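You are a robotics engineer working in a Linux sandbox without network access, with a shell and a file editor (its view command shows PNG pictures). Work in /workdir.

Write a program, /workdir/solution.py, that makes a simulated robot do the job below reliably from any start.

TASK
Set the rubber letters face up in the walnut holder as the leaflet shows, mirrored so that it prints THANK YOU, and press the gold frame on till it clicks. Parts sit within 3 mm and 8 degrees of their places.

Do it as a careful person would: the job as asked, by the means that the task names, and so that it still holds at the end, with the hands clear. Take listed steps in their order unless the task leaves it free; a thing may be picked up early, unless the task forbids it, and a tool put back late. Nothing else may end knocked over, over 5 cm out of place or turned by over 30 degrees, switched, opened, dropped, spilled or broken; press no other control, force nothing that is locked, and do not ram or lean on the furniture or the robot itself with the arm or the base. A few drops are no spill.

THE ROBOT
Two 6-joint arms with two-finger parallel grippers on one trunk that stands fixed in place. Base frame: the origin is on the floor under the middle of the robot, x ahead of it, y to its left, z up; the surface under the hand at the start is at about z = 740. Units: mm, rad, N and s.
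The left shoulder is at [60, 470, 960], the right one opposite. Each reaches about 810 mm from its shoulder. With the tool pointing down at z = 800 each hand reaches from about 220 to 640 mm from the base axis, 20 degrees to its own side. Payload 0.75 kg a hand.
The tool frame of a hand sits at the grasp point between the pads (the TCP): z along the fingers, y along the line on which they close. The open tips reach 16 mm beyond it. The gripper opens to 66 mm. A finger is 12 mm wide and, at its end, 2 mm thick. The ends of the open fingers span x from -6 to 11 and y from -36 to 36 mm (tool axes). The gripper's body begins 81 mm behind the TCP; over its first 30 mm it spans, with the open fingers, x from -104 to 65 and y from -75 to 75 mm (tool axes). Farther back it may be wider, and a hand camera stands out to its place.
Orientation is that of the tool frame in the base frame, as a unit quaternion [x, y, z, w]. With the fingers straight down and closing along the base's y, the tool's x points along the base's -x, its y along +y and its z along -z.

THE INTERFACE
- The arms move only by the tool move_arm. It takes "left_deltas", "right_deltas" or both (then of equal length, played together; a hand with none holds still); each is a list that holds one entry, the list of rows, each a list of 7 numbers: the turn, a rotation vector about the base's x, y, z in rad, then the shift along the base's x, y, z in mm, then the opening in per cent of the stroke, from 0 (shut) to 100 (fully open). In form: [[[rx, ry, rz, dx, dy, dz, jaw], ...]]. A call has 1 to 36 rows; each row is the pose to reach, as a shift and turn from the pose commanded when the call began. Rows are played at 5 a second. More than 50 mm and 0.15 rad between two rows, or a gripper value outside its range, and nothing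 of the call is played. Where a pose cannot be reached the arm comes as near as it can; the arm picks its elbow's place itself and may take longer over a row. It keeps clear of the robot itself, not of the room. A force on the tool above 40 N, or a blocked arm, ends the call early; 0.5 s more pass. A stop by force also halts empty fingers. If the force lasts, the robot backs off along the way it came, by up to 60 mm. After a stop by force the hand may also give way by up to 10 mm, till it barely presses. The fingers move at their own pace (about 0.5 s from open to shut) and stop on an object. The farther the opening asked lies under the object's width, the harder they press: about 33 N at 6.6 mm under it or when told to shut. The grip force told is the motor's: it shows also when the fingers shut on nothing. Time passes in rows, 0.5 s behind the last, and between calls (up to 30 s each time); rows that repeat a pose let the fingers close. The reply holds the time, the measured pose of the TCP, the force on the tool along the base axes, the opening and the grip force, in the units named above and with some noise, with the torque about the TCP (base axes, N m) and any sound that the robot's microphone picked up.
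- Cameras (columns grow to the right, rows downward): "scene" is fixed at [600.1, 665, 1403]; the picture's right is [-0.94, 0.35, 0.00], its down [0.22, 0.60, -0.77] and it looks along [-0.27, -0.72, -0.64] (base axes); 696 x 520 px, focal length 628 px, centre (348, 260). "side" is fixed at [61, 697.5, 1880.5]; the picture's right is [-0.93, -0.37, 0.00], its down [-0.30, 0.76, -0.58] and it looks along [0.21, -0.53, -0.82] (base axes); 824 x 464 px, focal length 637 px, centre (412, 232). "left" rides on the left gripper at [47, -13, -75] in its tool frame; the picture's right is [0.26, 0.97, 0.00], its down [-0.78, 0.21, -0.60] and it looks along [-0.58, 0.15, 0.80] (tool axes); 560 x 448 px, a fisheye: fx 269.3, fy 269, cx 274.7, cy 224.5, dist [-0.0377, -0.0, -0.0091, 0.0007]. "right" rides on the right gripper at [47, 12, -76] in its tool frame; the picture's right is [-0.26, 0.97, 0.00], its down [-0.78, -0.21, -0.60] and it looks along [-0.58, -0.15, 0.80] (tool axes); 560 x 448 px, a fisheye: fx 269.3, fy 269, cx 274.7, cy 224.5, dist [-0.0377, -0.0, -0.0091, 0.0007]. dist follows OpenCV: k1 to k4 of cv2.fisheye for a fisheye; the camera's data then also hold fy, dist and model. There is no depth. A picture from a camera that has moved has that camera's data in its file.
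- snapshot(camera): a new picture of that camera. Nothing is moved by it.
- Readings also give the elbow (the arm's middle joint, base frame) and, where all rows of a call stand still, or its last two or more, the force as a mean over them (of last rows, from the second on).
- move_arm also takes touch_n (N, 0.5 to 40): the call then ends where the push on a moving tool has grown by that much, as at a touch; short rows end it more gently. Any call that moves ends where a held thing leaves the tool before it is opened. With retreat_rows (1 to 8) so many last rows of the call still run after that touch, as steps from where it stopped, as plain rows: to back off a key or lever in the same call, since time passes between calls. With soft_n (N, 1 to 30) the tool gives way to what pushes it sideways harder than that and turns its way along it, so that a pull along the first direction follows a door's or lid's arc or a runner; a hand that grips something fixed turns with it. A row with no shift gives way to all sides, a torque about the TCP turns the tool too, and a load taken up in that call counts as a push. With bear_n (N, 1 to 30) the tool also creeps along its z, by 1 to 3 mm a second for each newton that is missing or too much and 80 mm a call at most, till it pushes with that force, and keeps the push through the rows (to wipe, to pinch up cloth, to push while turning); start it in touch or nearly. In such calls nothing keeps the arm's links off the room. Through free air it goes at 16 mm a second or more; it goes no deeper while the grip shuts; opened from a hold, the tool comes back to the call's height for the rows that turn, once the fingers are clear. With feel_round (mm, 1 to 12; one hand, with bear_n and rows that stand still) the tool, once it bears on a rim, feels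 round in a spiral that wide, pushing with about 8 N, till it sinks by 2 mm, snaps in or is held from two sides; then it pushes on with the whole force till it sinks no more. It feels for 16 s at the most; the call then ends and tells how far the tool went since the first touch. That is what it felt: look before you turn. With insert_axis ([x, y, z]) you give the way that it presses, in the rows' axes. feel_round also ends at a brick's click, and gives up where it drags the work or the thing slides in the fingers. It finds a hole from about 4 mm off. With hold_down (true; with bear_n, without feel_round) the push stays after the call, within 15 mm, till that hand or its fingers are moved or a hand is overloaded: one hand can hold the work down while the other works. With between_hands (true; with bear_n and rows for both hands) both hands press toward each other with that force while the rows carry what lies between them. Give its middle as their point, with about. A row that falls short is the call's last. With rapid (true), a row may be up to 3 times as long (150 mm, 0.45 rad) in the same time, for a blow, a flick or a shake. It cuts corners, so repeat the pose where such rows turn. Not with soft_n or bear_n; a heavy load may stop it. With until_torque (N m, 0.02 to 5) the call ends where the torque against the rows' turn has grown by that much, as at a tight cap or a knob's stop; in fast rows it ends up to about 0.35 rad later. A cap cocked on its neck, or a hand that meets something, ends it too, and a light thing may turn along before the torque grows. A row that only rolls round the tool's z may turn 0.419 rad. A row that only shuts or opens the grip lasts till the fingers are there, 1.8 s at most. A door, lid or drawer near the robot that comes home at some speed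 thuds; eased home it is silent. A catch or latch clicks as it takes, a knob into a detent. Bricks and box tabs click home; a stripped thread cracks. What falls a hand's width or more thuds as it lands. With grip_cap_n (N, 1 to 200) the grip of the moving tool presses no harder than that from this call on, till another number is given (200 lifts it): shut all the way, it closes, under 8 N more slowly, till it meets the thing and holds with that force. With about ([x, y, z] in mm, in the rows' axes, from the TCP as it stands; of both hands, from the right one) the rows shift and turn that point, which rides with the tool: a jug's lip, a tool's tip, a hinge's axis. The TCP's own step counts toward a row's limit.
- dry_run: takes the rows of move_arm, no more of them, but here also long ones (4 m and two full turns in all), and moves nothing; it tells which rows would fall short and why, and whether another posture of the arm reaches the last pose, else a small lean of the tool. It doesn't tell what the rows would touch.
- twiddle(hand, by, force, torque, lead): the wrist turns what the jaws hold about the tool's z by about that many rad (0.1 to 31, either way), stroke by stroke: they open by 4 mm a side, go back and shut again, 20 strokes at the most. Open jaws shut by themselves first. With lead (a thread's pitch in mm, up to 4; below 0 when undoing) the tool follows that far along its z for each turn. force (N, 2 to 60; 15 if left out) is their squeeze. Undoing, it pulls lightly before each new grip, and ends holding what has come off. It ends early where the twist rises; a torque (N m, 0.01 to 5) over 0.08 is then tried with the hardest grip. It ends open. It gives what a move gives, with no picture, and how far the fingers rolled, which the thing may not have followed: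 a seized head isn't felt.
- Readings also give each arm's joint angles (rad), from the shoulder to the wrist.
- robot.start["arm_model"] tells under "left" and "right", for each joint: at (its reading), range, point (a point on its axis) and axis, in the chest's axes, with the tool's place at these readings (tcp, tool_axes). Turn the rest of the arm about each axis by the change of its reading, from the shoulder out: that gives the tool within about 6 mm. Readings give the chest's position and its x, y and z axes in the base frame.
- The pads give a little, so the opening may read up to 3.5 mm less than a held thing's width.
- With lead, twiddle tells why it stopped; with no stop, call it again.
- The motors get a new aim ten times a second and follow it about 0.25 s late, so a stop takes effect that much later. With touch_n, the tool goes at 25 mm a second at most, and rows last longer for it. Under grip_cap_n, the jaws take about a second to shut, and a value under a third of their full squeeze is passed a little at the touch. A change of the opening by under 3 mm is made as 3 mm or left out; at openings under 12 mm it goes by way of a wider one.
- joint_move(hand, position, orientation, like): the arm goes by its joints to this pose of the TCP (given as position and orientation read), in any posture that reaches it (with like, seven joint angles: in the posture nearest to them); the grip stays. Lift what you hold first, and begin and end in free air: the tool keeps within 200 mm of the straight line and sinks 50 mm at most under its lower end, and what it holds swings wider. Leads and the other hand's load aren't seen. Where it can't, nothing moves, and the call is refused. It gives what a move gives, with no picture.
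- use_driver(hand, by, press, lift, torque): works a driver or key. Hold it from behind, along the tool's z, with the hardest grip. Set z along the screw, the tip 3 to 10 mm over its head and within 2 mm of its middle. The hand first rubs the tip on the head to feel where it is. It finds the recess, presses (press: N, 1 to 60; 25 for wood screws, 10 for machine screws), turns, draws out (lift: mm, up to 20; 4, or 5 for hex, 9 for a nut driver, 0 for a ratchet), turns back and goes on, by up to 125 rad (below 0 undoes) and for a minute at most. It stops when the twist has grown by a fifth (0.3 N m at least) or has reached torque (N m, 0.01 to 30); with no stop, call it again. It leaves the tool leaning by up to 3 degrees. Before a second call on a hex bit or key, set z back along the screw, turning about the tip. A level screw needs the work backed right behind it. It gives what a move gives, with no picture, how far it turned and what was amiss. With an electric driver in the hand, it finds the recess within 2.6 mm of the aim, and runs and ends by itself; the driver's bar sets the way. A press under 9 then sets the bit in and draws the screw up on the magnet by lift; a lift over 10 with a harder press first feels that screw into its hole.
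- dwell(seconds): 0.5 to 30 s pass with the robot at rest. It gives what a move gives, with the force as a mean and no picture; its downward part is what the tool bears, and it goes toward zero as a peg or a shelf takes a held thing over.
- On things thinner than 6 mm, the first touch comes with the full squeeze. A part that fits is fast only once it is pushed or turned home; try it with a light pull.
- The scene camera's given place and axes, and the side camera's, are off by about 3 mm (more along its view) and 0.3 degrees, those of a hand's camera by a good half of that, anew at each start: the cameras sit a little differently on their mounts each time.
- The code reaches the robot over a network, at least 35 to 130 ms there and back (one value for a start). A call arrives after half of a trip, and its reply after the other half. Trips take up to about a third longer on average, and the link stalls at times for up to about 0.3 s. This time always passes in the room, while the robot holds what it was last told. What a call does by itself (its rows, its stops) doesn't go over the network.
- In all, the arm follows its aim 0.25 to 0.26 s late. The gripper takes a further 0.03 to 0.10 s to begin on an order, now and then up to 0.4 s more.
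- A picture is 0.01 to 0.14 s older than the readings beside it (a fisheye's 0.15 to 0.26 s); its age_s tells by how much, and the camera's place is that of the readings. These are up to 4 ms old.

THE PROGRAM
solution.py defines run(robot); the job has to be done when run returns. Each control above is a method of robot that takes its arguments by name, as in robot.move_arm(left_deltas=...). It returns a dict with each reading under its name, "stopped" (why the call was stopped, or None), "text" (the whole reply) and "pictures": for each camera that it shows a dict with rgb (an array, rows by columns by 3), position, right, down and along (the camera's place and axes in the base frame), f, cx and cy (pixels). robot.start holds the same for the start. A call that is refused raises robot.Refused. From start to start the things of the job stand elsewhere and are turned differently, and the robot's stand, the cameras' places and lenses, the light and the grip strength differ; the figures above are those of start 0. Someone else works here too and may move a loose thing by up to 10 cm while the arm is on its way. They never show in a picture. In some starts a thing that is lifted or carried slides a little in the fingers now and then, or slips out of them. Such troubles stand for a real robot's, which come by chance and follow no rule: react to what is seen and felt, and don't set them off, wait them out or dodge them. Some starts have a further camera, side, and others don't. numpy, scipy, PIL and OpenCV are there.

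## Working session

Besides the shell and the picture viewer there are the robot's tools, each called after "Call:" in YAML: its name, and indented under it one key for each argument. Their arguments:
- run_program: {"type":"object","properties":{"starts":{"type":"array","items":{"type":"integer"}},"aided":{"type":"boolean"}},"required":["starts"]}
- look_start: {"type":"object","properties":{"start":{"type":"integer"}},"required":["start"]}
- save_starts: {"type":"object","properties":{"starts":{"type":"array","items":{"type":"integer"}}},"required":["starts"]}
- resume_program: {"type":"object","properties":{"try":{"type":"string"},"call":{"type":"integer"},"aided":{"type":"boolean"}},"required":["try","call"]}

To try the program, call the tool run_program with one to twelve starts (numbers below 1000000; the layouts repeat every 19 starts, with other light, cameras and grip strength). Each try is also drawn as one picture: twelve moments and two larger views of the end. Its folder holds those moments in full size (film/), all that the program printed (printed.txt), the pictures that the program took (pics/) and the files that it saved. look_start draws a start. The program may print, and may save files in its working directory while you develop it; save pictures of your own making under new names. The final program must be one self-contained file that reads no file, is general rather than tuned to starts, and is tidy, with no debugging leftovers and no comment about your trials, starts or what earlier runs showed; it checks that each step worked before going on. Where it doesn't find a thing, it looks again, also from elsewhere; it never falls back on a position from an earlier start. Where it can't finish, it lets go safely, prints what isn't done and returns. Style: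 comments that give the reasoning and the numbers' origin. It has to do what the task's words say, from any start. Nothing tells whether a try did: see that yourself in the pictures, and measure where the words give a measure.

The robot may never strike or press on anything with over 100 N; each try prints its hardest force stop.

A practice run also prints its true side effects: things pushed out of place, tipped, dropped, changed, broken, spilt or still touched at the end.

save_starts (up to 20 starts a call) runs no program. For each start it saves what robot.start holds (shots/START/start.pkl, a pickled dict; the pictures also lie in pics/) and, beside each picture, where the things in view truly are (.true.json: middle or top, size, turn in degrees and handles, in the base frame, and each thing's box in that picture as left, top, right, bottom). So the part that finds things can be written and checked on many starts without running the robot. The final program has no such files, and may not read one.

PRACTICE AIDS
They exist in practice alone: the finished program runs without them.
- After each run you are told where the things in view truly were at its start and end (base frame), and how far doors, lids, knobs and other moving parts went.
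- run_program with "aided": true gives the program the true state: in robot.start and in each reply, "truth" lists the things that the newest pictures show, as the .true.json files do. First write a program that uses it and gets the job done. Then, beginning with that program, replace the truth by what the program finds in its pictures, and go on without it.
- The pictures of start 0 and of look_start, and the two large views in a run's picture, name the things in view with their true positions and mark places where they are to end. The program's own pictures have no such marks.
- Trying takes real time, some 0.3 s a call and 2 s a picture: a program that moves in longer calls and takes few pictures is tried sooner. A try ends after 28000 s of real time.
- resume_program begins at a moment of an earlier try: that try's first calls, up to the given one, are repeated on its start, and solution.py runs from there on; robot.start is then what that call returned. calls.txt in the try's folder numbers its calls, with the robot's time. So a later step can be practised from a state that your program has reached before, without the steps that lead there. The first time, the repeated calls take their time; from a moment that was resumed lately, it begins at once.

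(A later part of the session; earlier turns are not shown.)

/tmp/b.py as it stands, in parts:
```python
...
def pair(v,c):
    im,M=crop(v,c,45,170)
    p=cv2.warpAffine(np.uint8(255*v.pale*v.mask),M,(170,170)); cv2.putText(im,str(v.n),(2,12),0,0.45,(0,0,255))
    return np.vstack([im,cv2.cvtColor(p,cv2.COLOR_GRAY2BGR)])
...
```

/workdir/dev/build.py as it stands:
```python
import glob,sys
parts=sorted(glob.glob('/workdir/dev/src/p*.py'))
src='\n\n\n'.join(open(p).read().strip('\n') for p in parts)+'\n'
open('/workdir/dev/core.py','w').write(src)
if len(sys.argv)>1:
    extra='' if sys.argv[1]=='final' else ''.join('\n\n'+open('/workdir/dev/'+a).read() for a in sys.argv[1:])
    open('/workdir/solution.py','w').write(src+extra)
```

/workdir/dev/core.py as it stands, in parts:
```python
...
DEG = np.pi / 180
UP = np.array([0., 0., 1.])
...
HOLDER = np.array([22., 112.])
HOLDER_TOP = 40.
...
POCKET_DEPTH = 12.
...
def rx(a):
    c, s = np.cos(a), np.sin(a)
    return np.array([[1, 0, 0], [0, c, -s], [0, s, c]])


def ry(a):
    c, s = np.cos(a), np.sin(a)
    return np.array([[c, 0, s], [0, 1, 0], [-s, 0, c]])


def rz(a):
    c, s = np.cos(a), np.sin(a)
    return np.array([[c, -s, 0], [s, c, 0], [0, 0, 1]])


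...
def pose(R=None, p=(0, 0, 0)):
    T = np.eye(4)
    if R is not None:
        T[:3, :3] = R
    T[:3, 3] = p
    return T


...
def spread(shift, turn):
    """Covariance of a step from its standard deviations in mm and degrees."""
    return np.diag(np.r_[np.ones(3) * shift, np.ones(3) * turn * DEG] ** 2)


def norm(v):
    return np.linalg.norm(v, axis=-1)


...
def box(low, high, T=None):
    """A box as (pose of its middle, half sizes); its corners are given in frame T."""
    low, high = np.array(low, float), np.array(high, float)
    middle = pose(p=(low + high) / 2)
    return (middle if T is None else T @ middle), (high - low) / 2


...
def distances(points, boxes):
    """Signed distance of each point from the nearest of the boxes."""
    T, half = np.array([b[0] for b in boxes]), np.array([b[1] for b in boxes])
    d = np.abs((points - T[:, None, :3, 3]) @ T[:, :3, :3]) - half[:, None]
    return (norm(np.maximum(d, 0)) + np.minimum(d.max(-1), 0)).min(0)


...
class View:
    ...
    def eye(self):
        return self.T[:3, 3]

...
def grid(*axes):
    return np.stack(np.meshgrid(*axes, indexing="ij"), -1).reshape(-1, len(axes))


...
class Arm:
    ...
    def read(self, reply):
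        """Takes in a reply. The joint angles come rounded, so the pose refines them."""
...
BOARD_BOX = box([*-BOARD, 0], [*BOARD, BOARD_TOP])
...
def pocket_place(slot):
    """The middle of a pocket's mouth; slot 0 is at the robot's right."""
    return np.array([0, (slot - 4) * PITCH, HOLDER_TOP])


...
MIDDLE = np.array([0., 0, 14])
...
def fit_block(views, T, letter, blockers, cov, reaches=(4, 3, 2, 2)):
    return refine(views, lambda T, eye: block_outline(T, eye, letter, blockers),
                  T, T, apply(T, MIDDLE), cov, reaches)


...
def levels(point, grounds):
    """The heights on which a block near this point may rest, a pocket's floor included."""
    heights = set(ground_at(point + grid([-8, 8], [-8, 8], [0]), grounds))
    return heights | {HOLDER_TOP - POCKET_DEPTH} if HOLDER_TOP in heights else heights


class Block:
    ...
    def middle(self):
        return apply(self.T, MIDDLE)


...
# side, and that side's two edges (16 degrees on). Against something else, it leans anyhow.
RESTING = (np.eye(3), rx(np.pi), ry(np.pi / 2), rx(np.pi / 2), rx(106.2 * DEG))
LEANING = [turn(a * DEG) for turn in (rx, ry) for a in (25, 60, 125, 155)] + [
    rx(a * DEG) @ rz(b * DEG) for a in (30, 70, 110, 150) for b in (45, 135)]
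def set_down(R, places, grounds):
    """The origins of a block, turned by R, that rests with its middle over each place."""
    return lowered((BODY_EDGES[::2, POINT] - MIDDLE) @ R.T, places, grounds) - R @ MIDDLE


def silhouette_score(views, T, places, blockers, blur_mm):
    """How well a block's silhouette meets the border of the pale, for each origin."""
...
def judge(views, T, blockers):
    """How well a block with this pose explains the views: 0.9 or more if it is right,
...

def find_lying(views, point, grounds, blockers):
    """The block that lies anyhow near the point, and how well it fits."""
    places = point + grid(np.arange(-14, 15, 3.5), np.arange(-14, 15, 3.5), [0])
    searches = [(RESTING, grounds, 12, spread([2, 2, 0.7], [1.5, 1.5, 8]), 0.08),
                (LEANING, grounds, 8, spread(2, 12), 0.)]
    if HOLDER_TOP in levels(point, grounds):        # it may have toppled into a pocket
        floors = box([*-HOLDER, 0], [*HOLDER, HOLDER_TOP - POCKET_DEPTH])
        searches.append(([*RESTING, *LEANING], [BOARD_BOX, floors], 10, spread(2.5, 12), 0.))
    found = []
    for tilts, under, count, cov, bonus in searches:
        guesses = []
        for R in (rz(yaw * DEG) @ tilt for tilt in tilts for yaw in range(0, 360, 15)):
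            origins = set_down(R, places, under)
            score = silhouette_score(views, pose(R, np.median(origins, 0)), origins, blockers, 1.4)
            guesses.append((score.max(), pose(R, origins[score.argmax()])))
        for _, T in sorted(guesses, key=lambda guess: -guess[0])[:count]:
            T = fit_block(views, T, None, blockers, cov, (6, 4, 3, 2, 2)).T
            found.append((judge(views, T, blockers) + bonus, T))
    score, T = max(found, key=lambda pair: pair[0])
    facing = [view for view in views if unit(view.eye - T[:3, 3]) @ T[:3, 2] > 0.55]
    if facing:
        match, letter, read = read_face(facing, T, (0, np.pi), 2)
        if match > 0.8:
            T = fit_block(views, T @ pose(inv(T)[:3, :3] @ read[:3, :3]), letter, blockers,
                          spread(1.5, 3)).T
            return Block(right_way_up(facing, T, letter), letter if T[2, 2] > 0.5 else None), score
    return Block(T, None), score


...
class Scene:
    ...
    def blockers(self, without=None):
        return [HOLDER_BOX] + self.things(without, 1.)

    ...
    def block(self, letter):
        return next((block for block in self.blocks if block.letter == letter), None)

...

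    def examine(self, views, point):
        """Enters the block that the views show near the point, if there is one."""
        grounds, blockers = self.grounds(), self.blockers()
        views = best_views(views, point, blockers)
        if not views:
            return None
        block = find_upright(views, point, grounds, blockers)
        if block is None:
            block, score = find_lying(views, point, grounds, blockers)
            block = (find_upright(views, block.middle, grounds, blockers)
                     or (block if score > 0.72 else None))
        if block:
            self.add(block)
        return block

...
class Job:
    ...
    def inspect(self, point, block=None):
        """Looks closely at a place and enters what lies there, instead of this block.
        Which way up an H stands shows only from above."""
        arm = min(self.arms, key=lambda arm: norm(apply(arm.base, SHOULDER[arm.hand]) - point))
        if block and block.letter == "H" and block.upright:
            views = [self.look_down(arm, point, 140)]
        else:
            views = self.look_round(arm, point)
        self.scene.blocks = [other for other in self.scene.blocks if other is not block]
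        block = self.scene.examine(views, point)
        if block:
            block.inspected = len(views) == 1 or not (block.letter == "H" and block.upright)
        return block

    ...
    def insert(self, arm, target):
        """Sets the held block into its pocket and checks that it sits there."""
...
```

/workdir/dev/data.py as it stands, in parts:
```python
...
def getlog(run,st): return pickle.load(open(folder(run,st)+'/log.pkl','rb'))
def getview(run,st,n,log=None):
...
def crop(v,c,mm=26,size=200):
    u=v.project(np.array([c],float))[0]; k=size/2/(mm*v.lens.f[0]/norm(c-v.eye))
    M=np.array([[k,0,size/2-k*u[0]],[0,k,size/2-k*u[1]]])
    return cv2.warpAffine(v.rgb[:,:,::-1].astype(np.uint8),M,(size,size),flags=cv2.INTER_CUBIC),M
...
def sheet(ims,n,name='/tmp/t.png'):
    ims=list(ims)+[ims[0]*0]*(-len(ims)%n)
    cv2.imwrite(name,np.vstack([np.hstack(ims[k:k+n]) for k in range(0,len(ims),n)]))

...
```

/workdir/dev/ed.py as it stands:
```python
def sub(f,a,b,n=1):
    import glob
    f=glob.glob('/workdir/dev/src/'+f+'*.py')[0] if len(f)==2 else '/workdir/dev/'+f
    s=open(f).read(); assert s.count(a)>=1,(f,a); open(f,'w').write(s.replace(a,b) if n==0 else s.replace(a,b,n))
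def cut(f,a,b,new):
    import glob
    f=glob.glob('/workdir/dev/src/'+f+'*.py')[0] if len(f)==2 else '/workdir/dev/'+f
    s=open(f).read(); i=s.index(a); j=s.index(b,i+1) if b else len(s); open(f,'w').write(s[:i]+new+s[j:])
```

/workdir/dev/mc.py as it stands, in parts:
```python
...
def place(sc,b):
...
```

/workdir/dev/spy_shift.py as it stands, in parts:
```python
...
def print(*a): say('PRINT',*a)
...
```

```bash
cd /workdir; cut -c1-170 runs/028_start204/out.txt | head -90
```

```text
4      look left placed 8.7
5      look right placed 15.2
10      look left placed 12.4
21      look right placed 5.0
23      look right placed 4.4
29      lying [21, 23, 12] [ -4. -46.  51.] 1.22 A [  2. -46.  46.] z[0.59, 0.0, 0.81] yaw-90
29 scene 17s views 10 seated [0, 1, 3, 4, 5, 6, 7, 8] frame [86.1 -0.   9.1] leaflet [181.5  -3.9] doubt [] | A:[  2. -46.  46.] z[0.59, 0.0, 0.81] yaw-90
36      lying [32, 34, 36] [  2.1 -46.1  46.5] 0.76 None [ -1. -44.  47.] z[-0.85, 0.11, 0.52] yaw-99
36 plan None [ -1. -44.  47.] z[-0.85, 0.11, 0.52] yaw-99 0s holds 0
36 plan None [ -1. -44.  47.] z[-0.85, 0.11, 0.52] yaw-99 0s holds 12 -> left w18 tilts 28 30 cost 1.9 [-92. -40.  24.] z[0.0, 0.0, 1.0] yaw-60
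41      shut on 0.0
46      shut on 0.0
51      shut on 0.0
56      shut on 0.0
58 PRINT Looking again: the fingers do not get hold of a part.
64      look left placed 2.7
68      look left placed 3.8
73      look right placed 3.4
80      look right placed 2.6
83      lying [73, 64, 68] [ -4. -49.  51.] 1.13 A [  3. -46.  46.] z[0.57, 0.0, 0.82] yaw-90
83 scene 10s views 10 seated [0, 1, 3, 4, 5, 6, 7, 8] frame [84.5  0.5 10.8] leaflet [181.5  -3.9] doubt [] | A:[  3. -46.  46.] z[0.57, 0.0, 0.82] yaw-90
90      lying [90, 86, 88] [  2.6 -46.   46.1] 0.81 None [  2. -42.  48.] z[0.59, -0.12, 0.8] yaw112
90 plan None [  2. -42.  48.] z[0.59, -0.12, 0.8] yaw112 0s holds 4 -> left w18 tilts 31 40 cost 1.7 [-92. -40.  24.] z[0.0, 0.0, 1.0] yaw60
93 PRINT Looking again: a block is not where it was.
99      look left placed 2.5
101      look left placed 2.7
115      look right placed 3.2
117      lying [108, 97, 113] [ -4. -46.  51.] 0.89 None [ -1. -61.  43.] z[0.17, -0.31, 0.93] yaw29
117 scene 10s views 10 seated [0, 1, 3, 4, 5, 6, 7, 8] frame [85.   0.5 10.9] leaflet [181.5  -3.9] doubt [] | None:[ -1. -61.  43.] z[0.17, -0.31, 0.93] yaw29
123      lying [123, 119, 121] [ -0.7 -60.8  42.7] 0.81 None [ -0. -51.  48.] z[0.02, -1.0, 0.01] yaw-88
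123 plan None [ -0. -51.  48.] z[0.02, -1.0, 0.01] yaw-88 1s holds 74 -> right w24 tilts 44 36 cost 3.4 [-92. -40.  25.] z[-0.08, 0.14, 0.99] yaw120
125 PRINT Looking again: a block is not where it was.
145      look left placed 2.7
149      look left placed 3.1
151      lying [130, 145, 137] [ -4. -46.  51.] 0.86 None [  0. -42.  49.] z[-0.05, 1.0, -0.0] yaw-162
151 scene 9s views 10 seated [0, 1, 3, 4, 5, 6, 7, 8] frame [84.8  0.9 11.1] leaflet [181.5  -3.9] doubt [] | None:[  0. -42.  49.] z[-0.05, 1.0, -0.0] yaw-162
158      lying [158, 154, 156] [  0.3 -41.8  49.2] 0.78 None [  0. -38.  48.] z[-0.22, 0.97, 0.0] yaw123
158 plan None [  0. -38.  48.] z[-0.22, 0.97, 0.0] yaw123 1s holds 47 -> left w24 tilts 30 51 cost 3.6 [-92. -40.  25.] z[0.16, 0.0, 0.99] yaw0
161 PRINT Looking again: a block is not where it was.
183      look right placed 2.7
186      lying [186, 176, 167] [ -4. -46.  51.] 0.84 None [  0. -40.  49.] z[-0.13, 0.99, 0.0] yaw30
186 scene 10s views 10 seated [0, 1, 3, 4, 5, 6, 7, 8] frame [84.9  0.5 10.6] leaflet [181.5  -3.9] doubt [] | None:[  0. -40.  49.] z[-0.13, 0.99, 0.0] yaw30
192      lying [192, 190, 188] [  0.2 -39.6  49.3] 0.77 None [  3. -43.  46.] z[0.02, 0.44, 0.9] yaw-179
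192 plan None [  3. -43.  46.] z[0.02, 0.44, 0.9] yaw-179 1s holds 52 -> left w18 tilts 26 0 cost 0.9 [-92. -40.  24.] z[0.0, 0.0, 1.0] yaw0
195 PRINT Looking again: a block is not where it was.
202      look left placed 2.9
206      look left placed 4.1
219      lying [211, 200, 213] [  2. -52.  51.] 0.74 None [ -1. -45.  54.] z[0.23, 0.8, 0.55] yaw81
219 scene 10s views 10 seated [0, 1, 3, 4, 5, 6, 7, 8] frame [85.   0.6 10.6] leaflet [181.5  -3.9] doubt [] | None:[ -1. -45.  54.] z[0.23, 0.8, 0.55] yaw81
225      lying [225, 221, 223] [ -1.5 -45.   53.9] 0.85 None [ -1. -41.  50.] z[-0.03, 1.0, 0.0] yaw166
225 plan None [ -1. -41.  50.] z[-0.03, 1.0, 0.0] yaw166 1s holds 72 -> left w24 tilts 30 51 cost 3.8 [-92. -40.  25.] z[0.16, 0.0, 0.99] yaw0
231      shut on 22.8
231   picked: calls 6 grip [ 1.7  0.  -1.7] [0. 0. 0.] w 22.8
234   load [0.2 0.3 5.1] [-0.1  9.6 -1.5]
238      lying [238] [-92.7 -39.1  24.9] 1.27 None [-93. -39.  18.] z[-1.0, -0.05, -0.03] yaw13
245      lying [245, 241, 243] [-92.7 -39.1  24.9] 1.36 None [-94. -39.  18.] z[-1.0, -0.05, -0.0] yaw56
245 plan None [-94. -39.  18.] z[-1.0, -0.05, -0.0] yaw56 1s holds 30 -> right w18 tilts 42 39 cost 3.5 [-92. -40.  25.] z[-0.08, 0.14, 0.99] yaw120
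250   picked: calls 5 grip [-0.6  0.  -0.6] [ 0.  -0.1 -0. ] w 16.8
252      look right placed 2.6
252   load [0.5 0.1 0.2] [-0.2 -0.4 -0.1]
256 plan A [-90. -43.  24.] z[0.0, 0.0, 1.0] yaw118 0s holds 66 -> right w18 tilts 8 8 cost 0.3 SEAT
261   picked: calls 5 grip [-0.8  0.  -0.7] [ 0.  -0.1 -0. ] w 16.8
263   load [ 0.4 -0.3  2.9] [0.1 0.4 0.5]
265   load [ 0.  -0.1 -0.1] [-0.  -0.1  0.3]
271   feed True calls 6 at [-0.1 -1.1  0.8] F [1.5 0.8 4.3]
280 holder [] (array([85.1,  0.1, 10.7]), inf)
285      shut on 49.4
285   picked: calls 5 grip [ 0.9  0.  -2.1] [ 0.  0. -0.] w 49.4
287   load [-0.2  0.4 -0.1] [-0.   0.2 -0.1]
289   load [-1.  -0.1 -0.2] [-0.1  0.4 -0. ]
289   frame h 22.1 [ 0.1  0.5 61.1] [-0.5  0.1  0. ] true [ 0. -1. 61.] 0 [794.0, 809.0]
299   load [ 0.2  0.  -0.3] [-0.1 -0.7  0.1]
299   frame h 1.8 [ 0.5  0.1 41. ] [-0.3 -0.4  0.2] true [ 1. -1. 41.] 0 [774.0, 789.0]
301 laid [ 0.6  0.1 34. ] 1.8
310    SOUND heard: snap
310   push 18 [-1.1  1.1 54.5] [-3.4, 2.4, 8.8]
311 pressed 10
317 holder [] (array([ 0.5, -0. , 33.8]), np.float64(1.4))
320 PRINT The stamp is set and closed.
320 END cpu 155
```

```bash
cd /workdir/dev && cat > /tmp/e.py <<'EOF'
import sys; sys.path.insert(0,'/workdir/dev')
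from ed import *
cut('p7','def find_lying','''    facing = [view for''','''def toppled(point):
    """The poses of a block that has toppled in a pocket near the point: with one edge
    of its foot on the floor and its side on the rim, it leans by 37 degrees."""
    return [pose(R, pocket_place(slot) + [2 * way, 0, 6] - R @ MIDDLE)
            for slot in range(9) if norm(pocket_place(slot) - point) < 25 for way in (1, -1)
            for R in (ry(way * 37 * DEG) @ rz(yaw * DEG) for yaw in (90, -90))]


def guess_poses(views, point, tilts, grounds, blockers):
    """For each of these tilts and each yaw, the likeliest pose near the point; best first."""
    places, guesses = point + grid(np.arange(-14, 15, 3.5), np.arange(-14, 15, 3.5), [0]), []
    for R in (rz(yaw * DEG) @ tilt for tilt in tilts for yaw in range(0, 360, 15)):
        origins = set_down(R, places, grounds)
        score = silhouette_score(views, pose(R, np.median(origins, 0)), origins, blockers, 1.4)
        guesses.append((score.max(), pose(R, origins[score.argmax()])))
    return [T for _, T in sorted(guesses, key=lambda guess: -guess[0])]


def find_lying(views, point, grounds, blockers, hints):
    """The block that lies anyhow near the point, and how well it fits. The hints are
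    poses to try too. As long as a block shows but no pose is right, the search widens."""
    level, loose = spread([2, 2, 0.7], [1.5, 1.5, 8]), spread(2, 12)
    searches = [(hints + toppled(point), spread(2, 5), 0.),
                (guess_poses(views, point, RESTING, grounds, blockers), level, 0.08),
                (guess_poses(views, point, LEANING, grounds, blockers), loose, 0.)]
    if HOLDER_TOP in levels(point, grounds):        # it may have sunk into a pocket
        floors = [BOARD_BOX, box([*-HOLDER, 0], [*HOLDER, HOLDER_TOP - POCKET_DEPTH])]
        searches.append((guess_poses(views, point, RESTING + LEANING, floors, blockers), loose, 0.))
    found = []
    for first in range(0, 60, 10):
        for guesses, cov, bonus in searches:
            for T in guesses[first:first + 10]:
                T = fit_block(views, T, None, blockers, cov, (6, 4, 3, 2, 2)).T
                found.append((judge(views, T, blockers) + bonus, T))
        score, T = max(found, key=lambda pair: pair[0])
        if not 0.6 < score < 1:
            break
''')
sub('p7','''RESTING = (np.eye(3), rx(np.pi), ry(np.pi / 2), rx(np.pi / 2), rx(106.2 * DEG))''','''RESTING = [np.eye(3), rx(np.pi), ry(np.pi / 2), rx(np.pi / 2), rx(106.2 * DEG)]''')
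sub('p8','''    def examine(self, views, point):
        """Enters the block that the views show near the point, if there is one."""''','''    def examine(self, views, point, hints=()):
        """Enters the block that the views show near the point, if there is one."""''')
sub('p8','find_lying(views, point, grounds, blockers)','find_lying(views, point, grounds, blockers, list(hints))')
sub('pa','''        block = self.scene.examine(views, point)
''','''        block = self.scene.examine(views, point, [block.T] if block else [])
''')
EOF
python3 /tmp/e.py; python3 build.py; cat > onholder.py <<'EOF'
import sys,os; os.environ['OMP_NUM_THREADS']=os.environ['OPENBLAS_NUM_THREADS']='1'
from data import *
import re,time,multiprocessing
cv2.setNumThreads(1)
C=[]
for run in ('026','028'):
    for m in re.finditer(r'lying \[(\d+), (\d+), (\d+)\] \[(.*?)\]',open(f'/workdir/runs/{run}_start204/out.txt').read()):
        p=np.array(m[4].split(),float)
        if abs(p[0])<10 and -65<p[1]<-35: C.append((run,[int(m[k]) for k in (1,2,3)],p))
C=[c for c in C if c[0]=='028']+[c for c in C if c[0]=='026'][::5]
def one(c):
    run,ns,p=c; log=getlog(run,204); V=[getview(run,204,n,log) for n in ns]; sc=V[0].scene; sc.blocks=[]; t=time.time()
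    if run=='028': sc.seated=set(range(9))-{2}
    tr=V[0].truth['letter a block']; h=V[0].truth['walnut stamp holder']['centre']
    b=sc.examine(V,p)
    return f"{run} {ns} true {np.array(tr['centre'])-[*h[:2],740]} {tr['tilt']} {tr['yaw']} | "+(f"{b.letter} {b.middle.round()} z{b.T[:3,2].round(2)} {judge(V,b.T,sc.blockers(b)):.2f}" if b else 'none')+' %.0fs'%(time.time()-t)
with multiprocessing.Pool(2) as P: print('\n'.join(P.map(one,C,1)))
V=[getview('028',204,n) for n in (86,88,90,154,156,158,221,223)]
sheet([crop(v,np.array([0,-44,48.]),40,240)[0] for v in V],4)
EOF
python3 onholder.py
```

```text
028 [21, 23, 12] true [  2. -46.  46.] 37 -90.0 | A [  2. -46.  46.] z[0.59 0.   0.8 ] 1.21 6s
028 [32, 34, 36] true [  2. -46.  46.] 37 -90.0 | A [  2. -46.  46.] z[0.61 0.01 0.79] 1.15 7s
028 [73, 64, 68] true [  2. -46.  46.] 35 -90.0 | A [  3. -46.  46.] z[0.57 0.   0.82] 1.14 7s
028 [90, 86, 88] true [  2. -46.  46.] 35 -90.0 | A [  3. -46.  47.] z[0.57 0.02 0.82] 1.16 7s
028 [108, 97, 113] true [  2. -46.  46.] 35 -90.0 | A [  3. -46.  47.] z[0.57 0.02 0.82] 1.18 7s
028 [123, 119, 121] true [  2. -46.  46.] 35 -90.0 | A [  3. -46.  46.] z[0.56 0.   0.83] 1.14 7s
028 [130, 145, 137] true [  1. -44.  50.] 27 -90.0 | None [  0. -42.  49.] z[-0.05  1.   -0.  ] 0.78 12s
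028 [158, 154, 156] true [  1. -44.  50.] 27 -90.0 | None [  3. -45.  48.] z[-0.13  0.52  0.85] 0.81 12s
028 [186, 176, 167] true [  1. -44.  50.] 27 -90.0 | A [  0. -44.  50.] z[0.01 0.44 0.9 ] 1.12 7s
028 [192, 190, 188] true [  1. -44.  50.] 27 -90.0 | None [  4. -43.  46.] z[-0.08  0.46  0.88] 0.84 12s
028 [211, 200, 213] true [  1. -44.  50.] 27 -90.0 | None [  1. -45.  53.] z[-0.  0.  1.] 0.71 12s
028 [225, 221, 223] true [  1. -44.  50.] 27 -90.0 | None [ -1. -41.  50.] z[-0.03  1.    0.  ] 0.77 12s
026 [88, 100, 96] true [  2. -46.  46.] 37 -90.0 | A [  2. -46.  46.] z[0.61 0.   0.79] 1.33 6s
026 [436, 440, 438] true [  2. -46.  46.] 37 -90.0 | A [  2. -45.  46.] z[0.62 0.02 0.78] 1.13 8s
026 [571, 582, 584] true [  2. -46.  46.] 37 -90.0 | A [  2. -47.  47.] z[ 0.61 -0.01  0.79] 1.21 8s
026 [693, 695, 697] true [  2. -46.  46.] 37 -90.0 | A [  2. -46.  46.] z[0.62 0.02 0.79] 1.14 8s
026 [789, 791, 787] true [  2. -46.  46.] 37 -90.0 | A [  2. -45.  46.] z[0.62 0.   0.79] 1.14 8s
```

View /tmp/t.png

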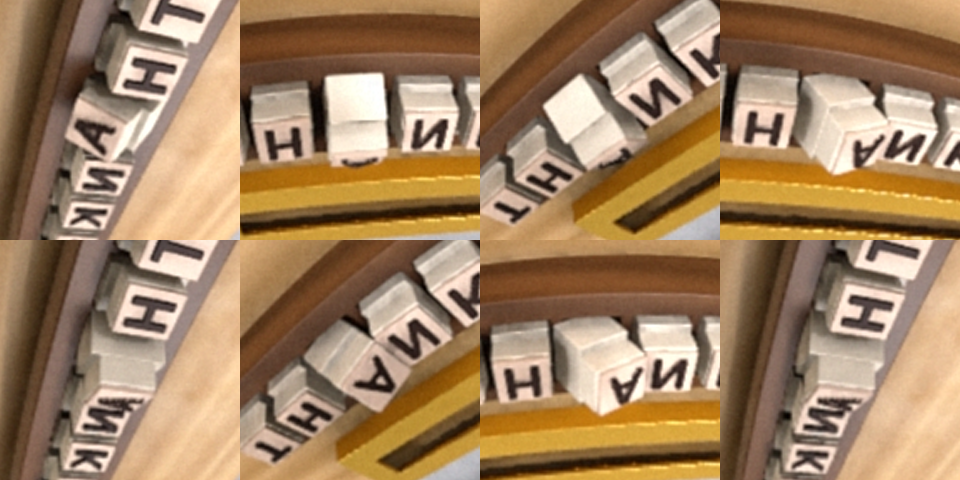

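```bash
cd /workdir/dev && cat > /tmp/e.py <<'EOF'
import sys; sys.path.insert(0,'/workdir/dev')
from ed import *
cut('p7','def toppled','def guess_poses','''def toppled(point, blockers):
    """The poses of a block that has toppled in a free pocket near the point. Across the
    holder it leans on the rim by 37 degrees, along it on its neighbour by 27."""
    leans = [(ry(way * 37 * DEG), [2 * way, 0, 6]) for way in (1, -1)]
    leans += [(rx(way * 27 * DEG), [0, -2 * way, 10]) for way in (1, -1)]
    free = [place for place in map(pocket_place, range(9))
            if norm(place - point) < 28 and distances(place[None] + 8 * UP, blockers)[0] > 0]
    return [pose(R, place + middle - R @ MIDDLE) for place in free for lean, middle in leans
            for R in (lean @ rz(np.pi / 2), lean @ rz(-np.pi / 2))]


''')
sub('p7','hints + toppled(point)','hints + toppled(point, blockers)')
EOF
python3 /tmp/e.py; python3 build.py; python3 onholder.py | cut -c1-125 | sed -n '5,13p'; awk 'length>100{print FILENAME":"FNR": "$0}' src/*.py
```

```text
028 [108, 97, 113] true [  2. -46.  46.] 35 -90.0 | A [  3. -46.  47.] z[0.57 0.02 0.82] 1.18 7s
028 [123, 119, 121] true [  2. -46.  46.] 35 -90.0 | A [  3. -46.  46.] z[0.56 0.   0.83] 1.14 7s
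028 [130, 145, 137] true [  1. -44.  50.] 27 -90.0 | A [  0. -44.  50.] z[-0.02  0.44  0.9 ] 0.96 12s
028 [158, 154, 156] true [  1. -44.  50.] 27 -90.0 | A [  0. -44.  50.] z[-0.03  0.46  0.89] 0.96 12s
028 [186, 176, 167] true [  1. -44.  50.] 27 -90.0 | A [  0. -44.  50.] z[-0.04  0.43  0.9 ] 1.16 7s
028 [192, 190, 188] true [  1. -44.  50.] 27 -90.0 | A [  0. -44.  50.] z[0.   0.47 0.88] 0.94 12s
028 [211, 200, 213] true [  1. -44.  50.] 27 -90.0 | A [  1. -44.  51.] z[-0.    0.4   0.92] 1.09 7s
028 [225, 221, 223] true [  1. -44.  50.] 27 -90.0 | A [  1. -44.  50.] z[-0.01  0.45  0.89] 1.07 7s
026 [88, 100, 96] true [  2. -46.  46.] 37 -90.0 | A [  2. -46.  46.] z[0.61 0.   0.79] 1.33 6s
```

```bash
cd /workdir/dev && ls && wc -l src/*.py
```

```text
__pycache__
b0.py
b1.py
b2.py
base0.py
bench.py
blocks0.pkl
build.py
c0.py
c1.py
c2.py
c3.py
c4.py
c5.py
c6.py
c7.py
cases.pkl
core.py
data.py
e1.py
e2.py
ed.py
f0.py
f1.py
f2.py
f3.py
f4.py
f5.py
g0.py
g1.py
g2.py
glyphs0.pkl
h.pkl
k0.py
k1.py
k2.py
k3.py
k4.py
l0.py
lay.py
loc0.pkl
mc.py
mkcases.py
onholder.py
plantest.py
s0.py
scene0.pkl
sh.sh
shift.py
solution_025.py
spy.py
spy_shift.py
spyx.py
src
src_025
t1.py
t2.py
t3.py
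t4.py
t5.py
t6.py
t7.py
t8.py
u1.py
u10.py
u11.py
u12.py
u13.py
u2.py
u3.py
u4.py
u5.py
u6.py
u7.py
u8.py
u9.py
v0.py
v1.py
v2.py
v3.py
vis0.py
x1.py
x2.py
x3.py
x4.py
x5.py
   131 src/p1_geometry.py
   357 src/p2_fit.py
   136 src/p3_hand.py
   244 src/p4_arm.py
   164 src/p5_ground.py
   117 src/p6_blocks.py
   222 src/p7_find.py
   179 src/p8_scene.py
   192 src/p9_plan.py
   551 src/pa_job.py
  2293 total
```

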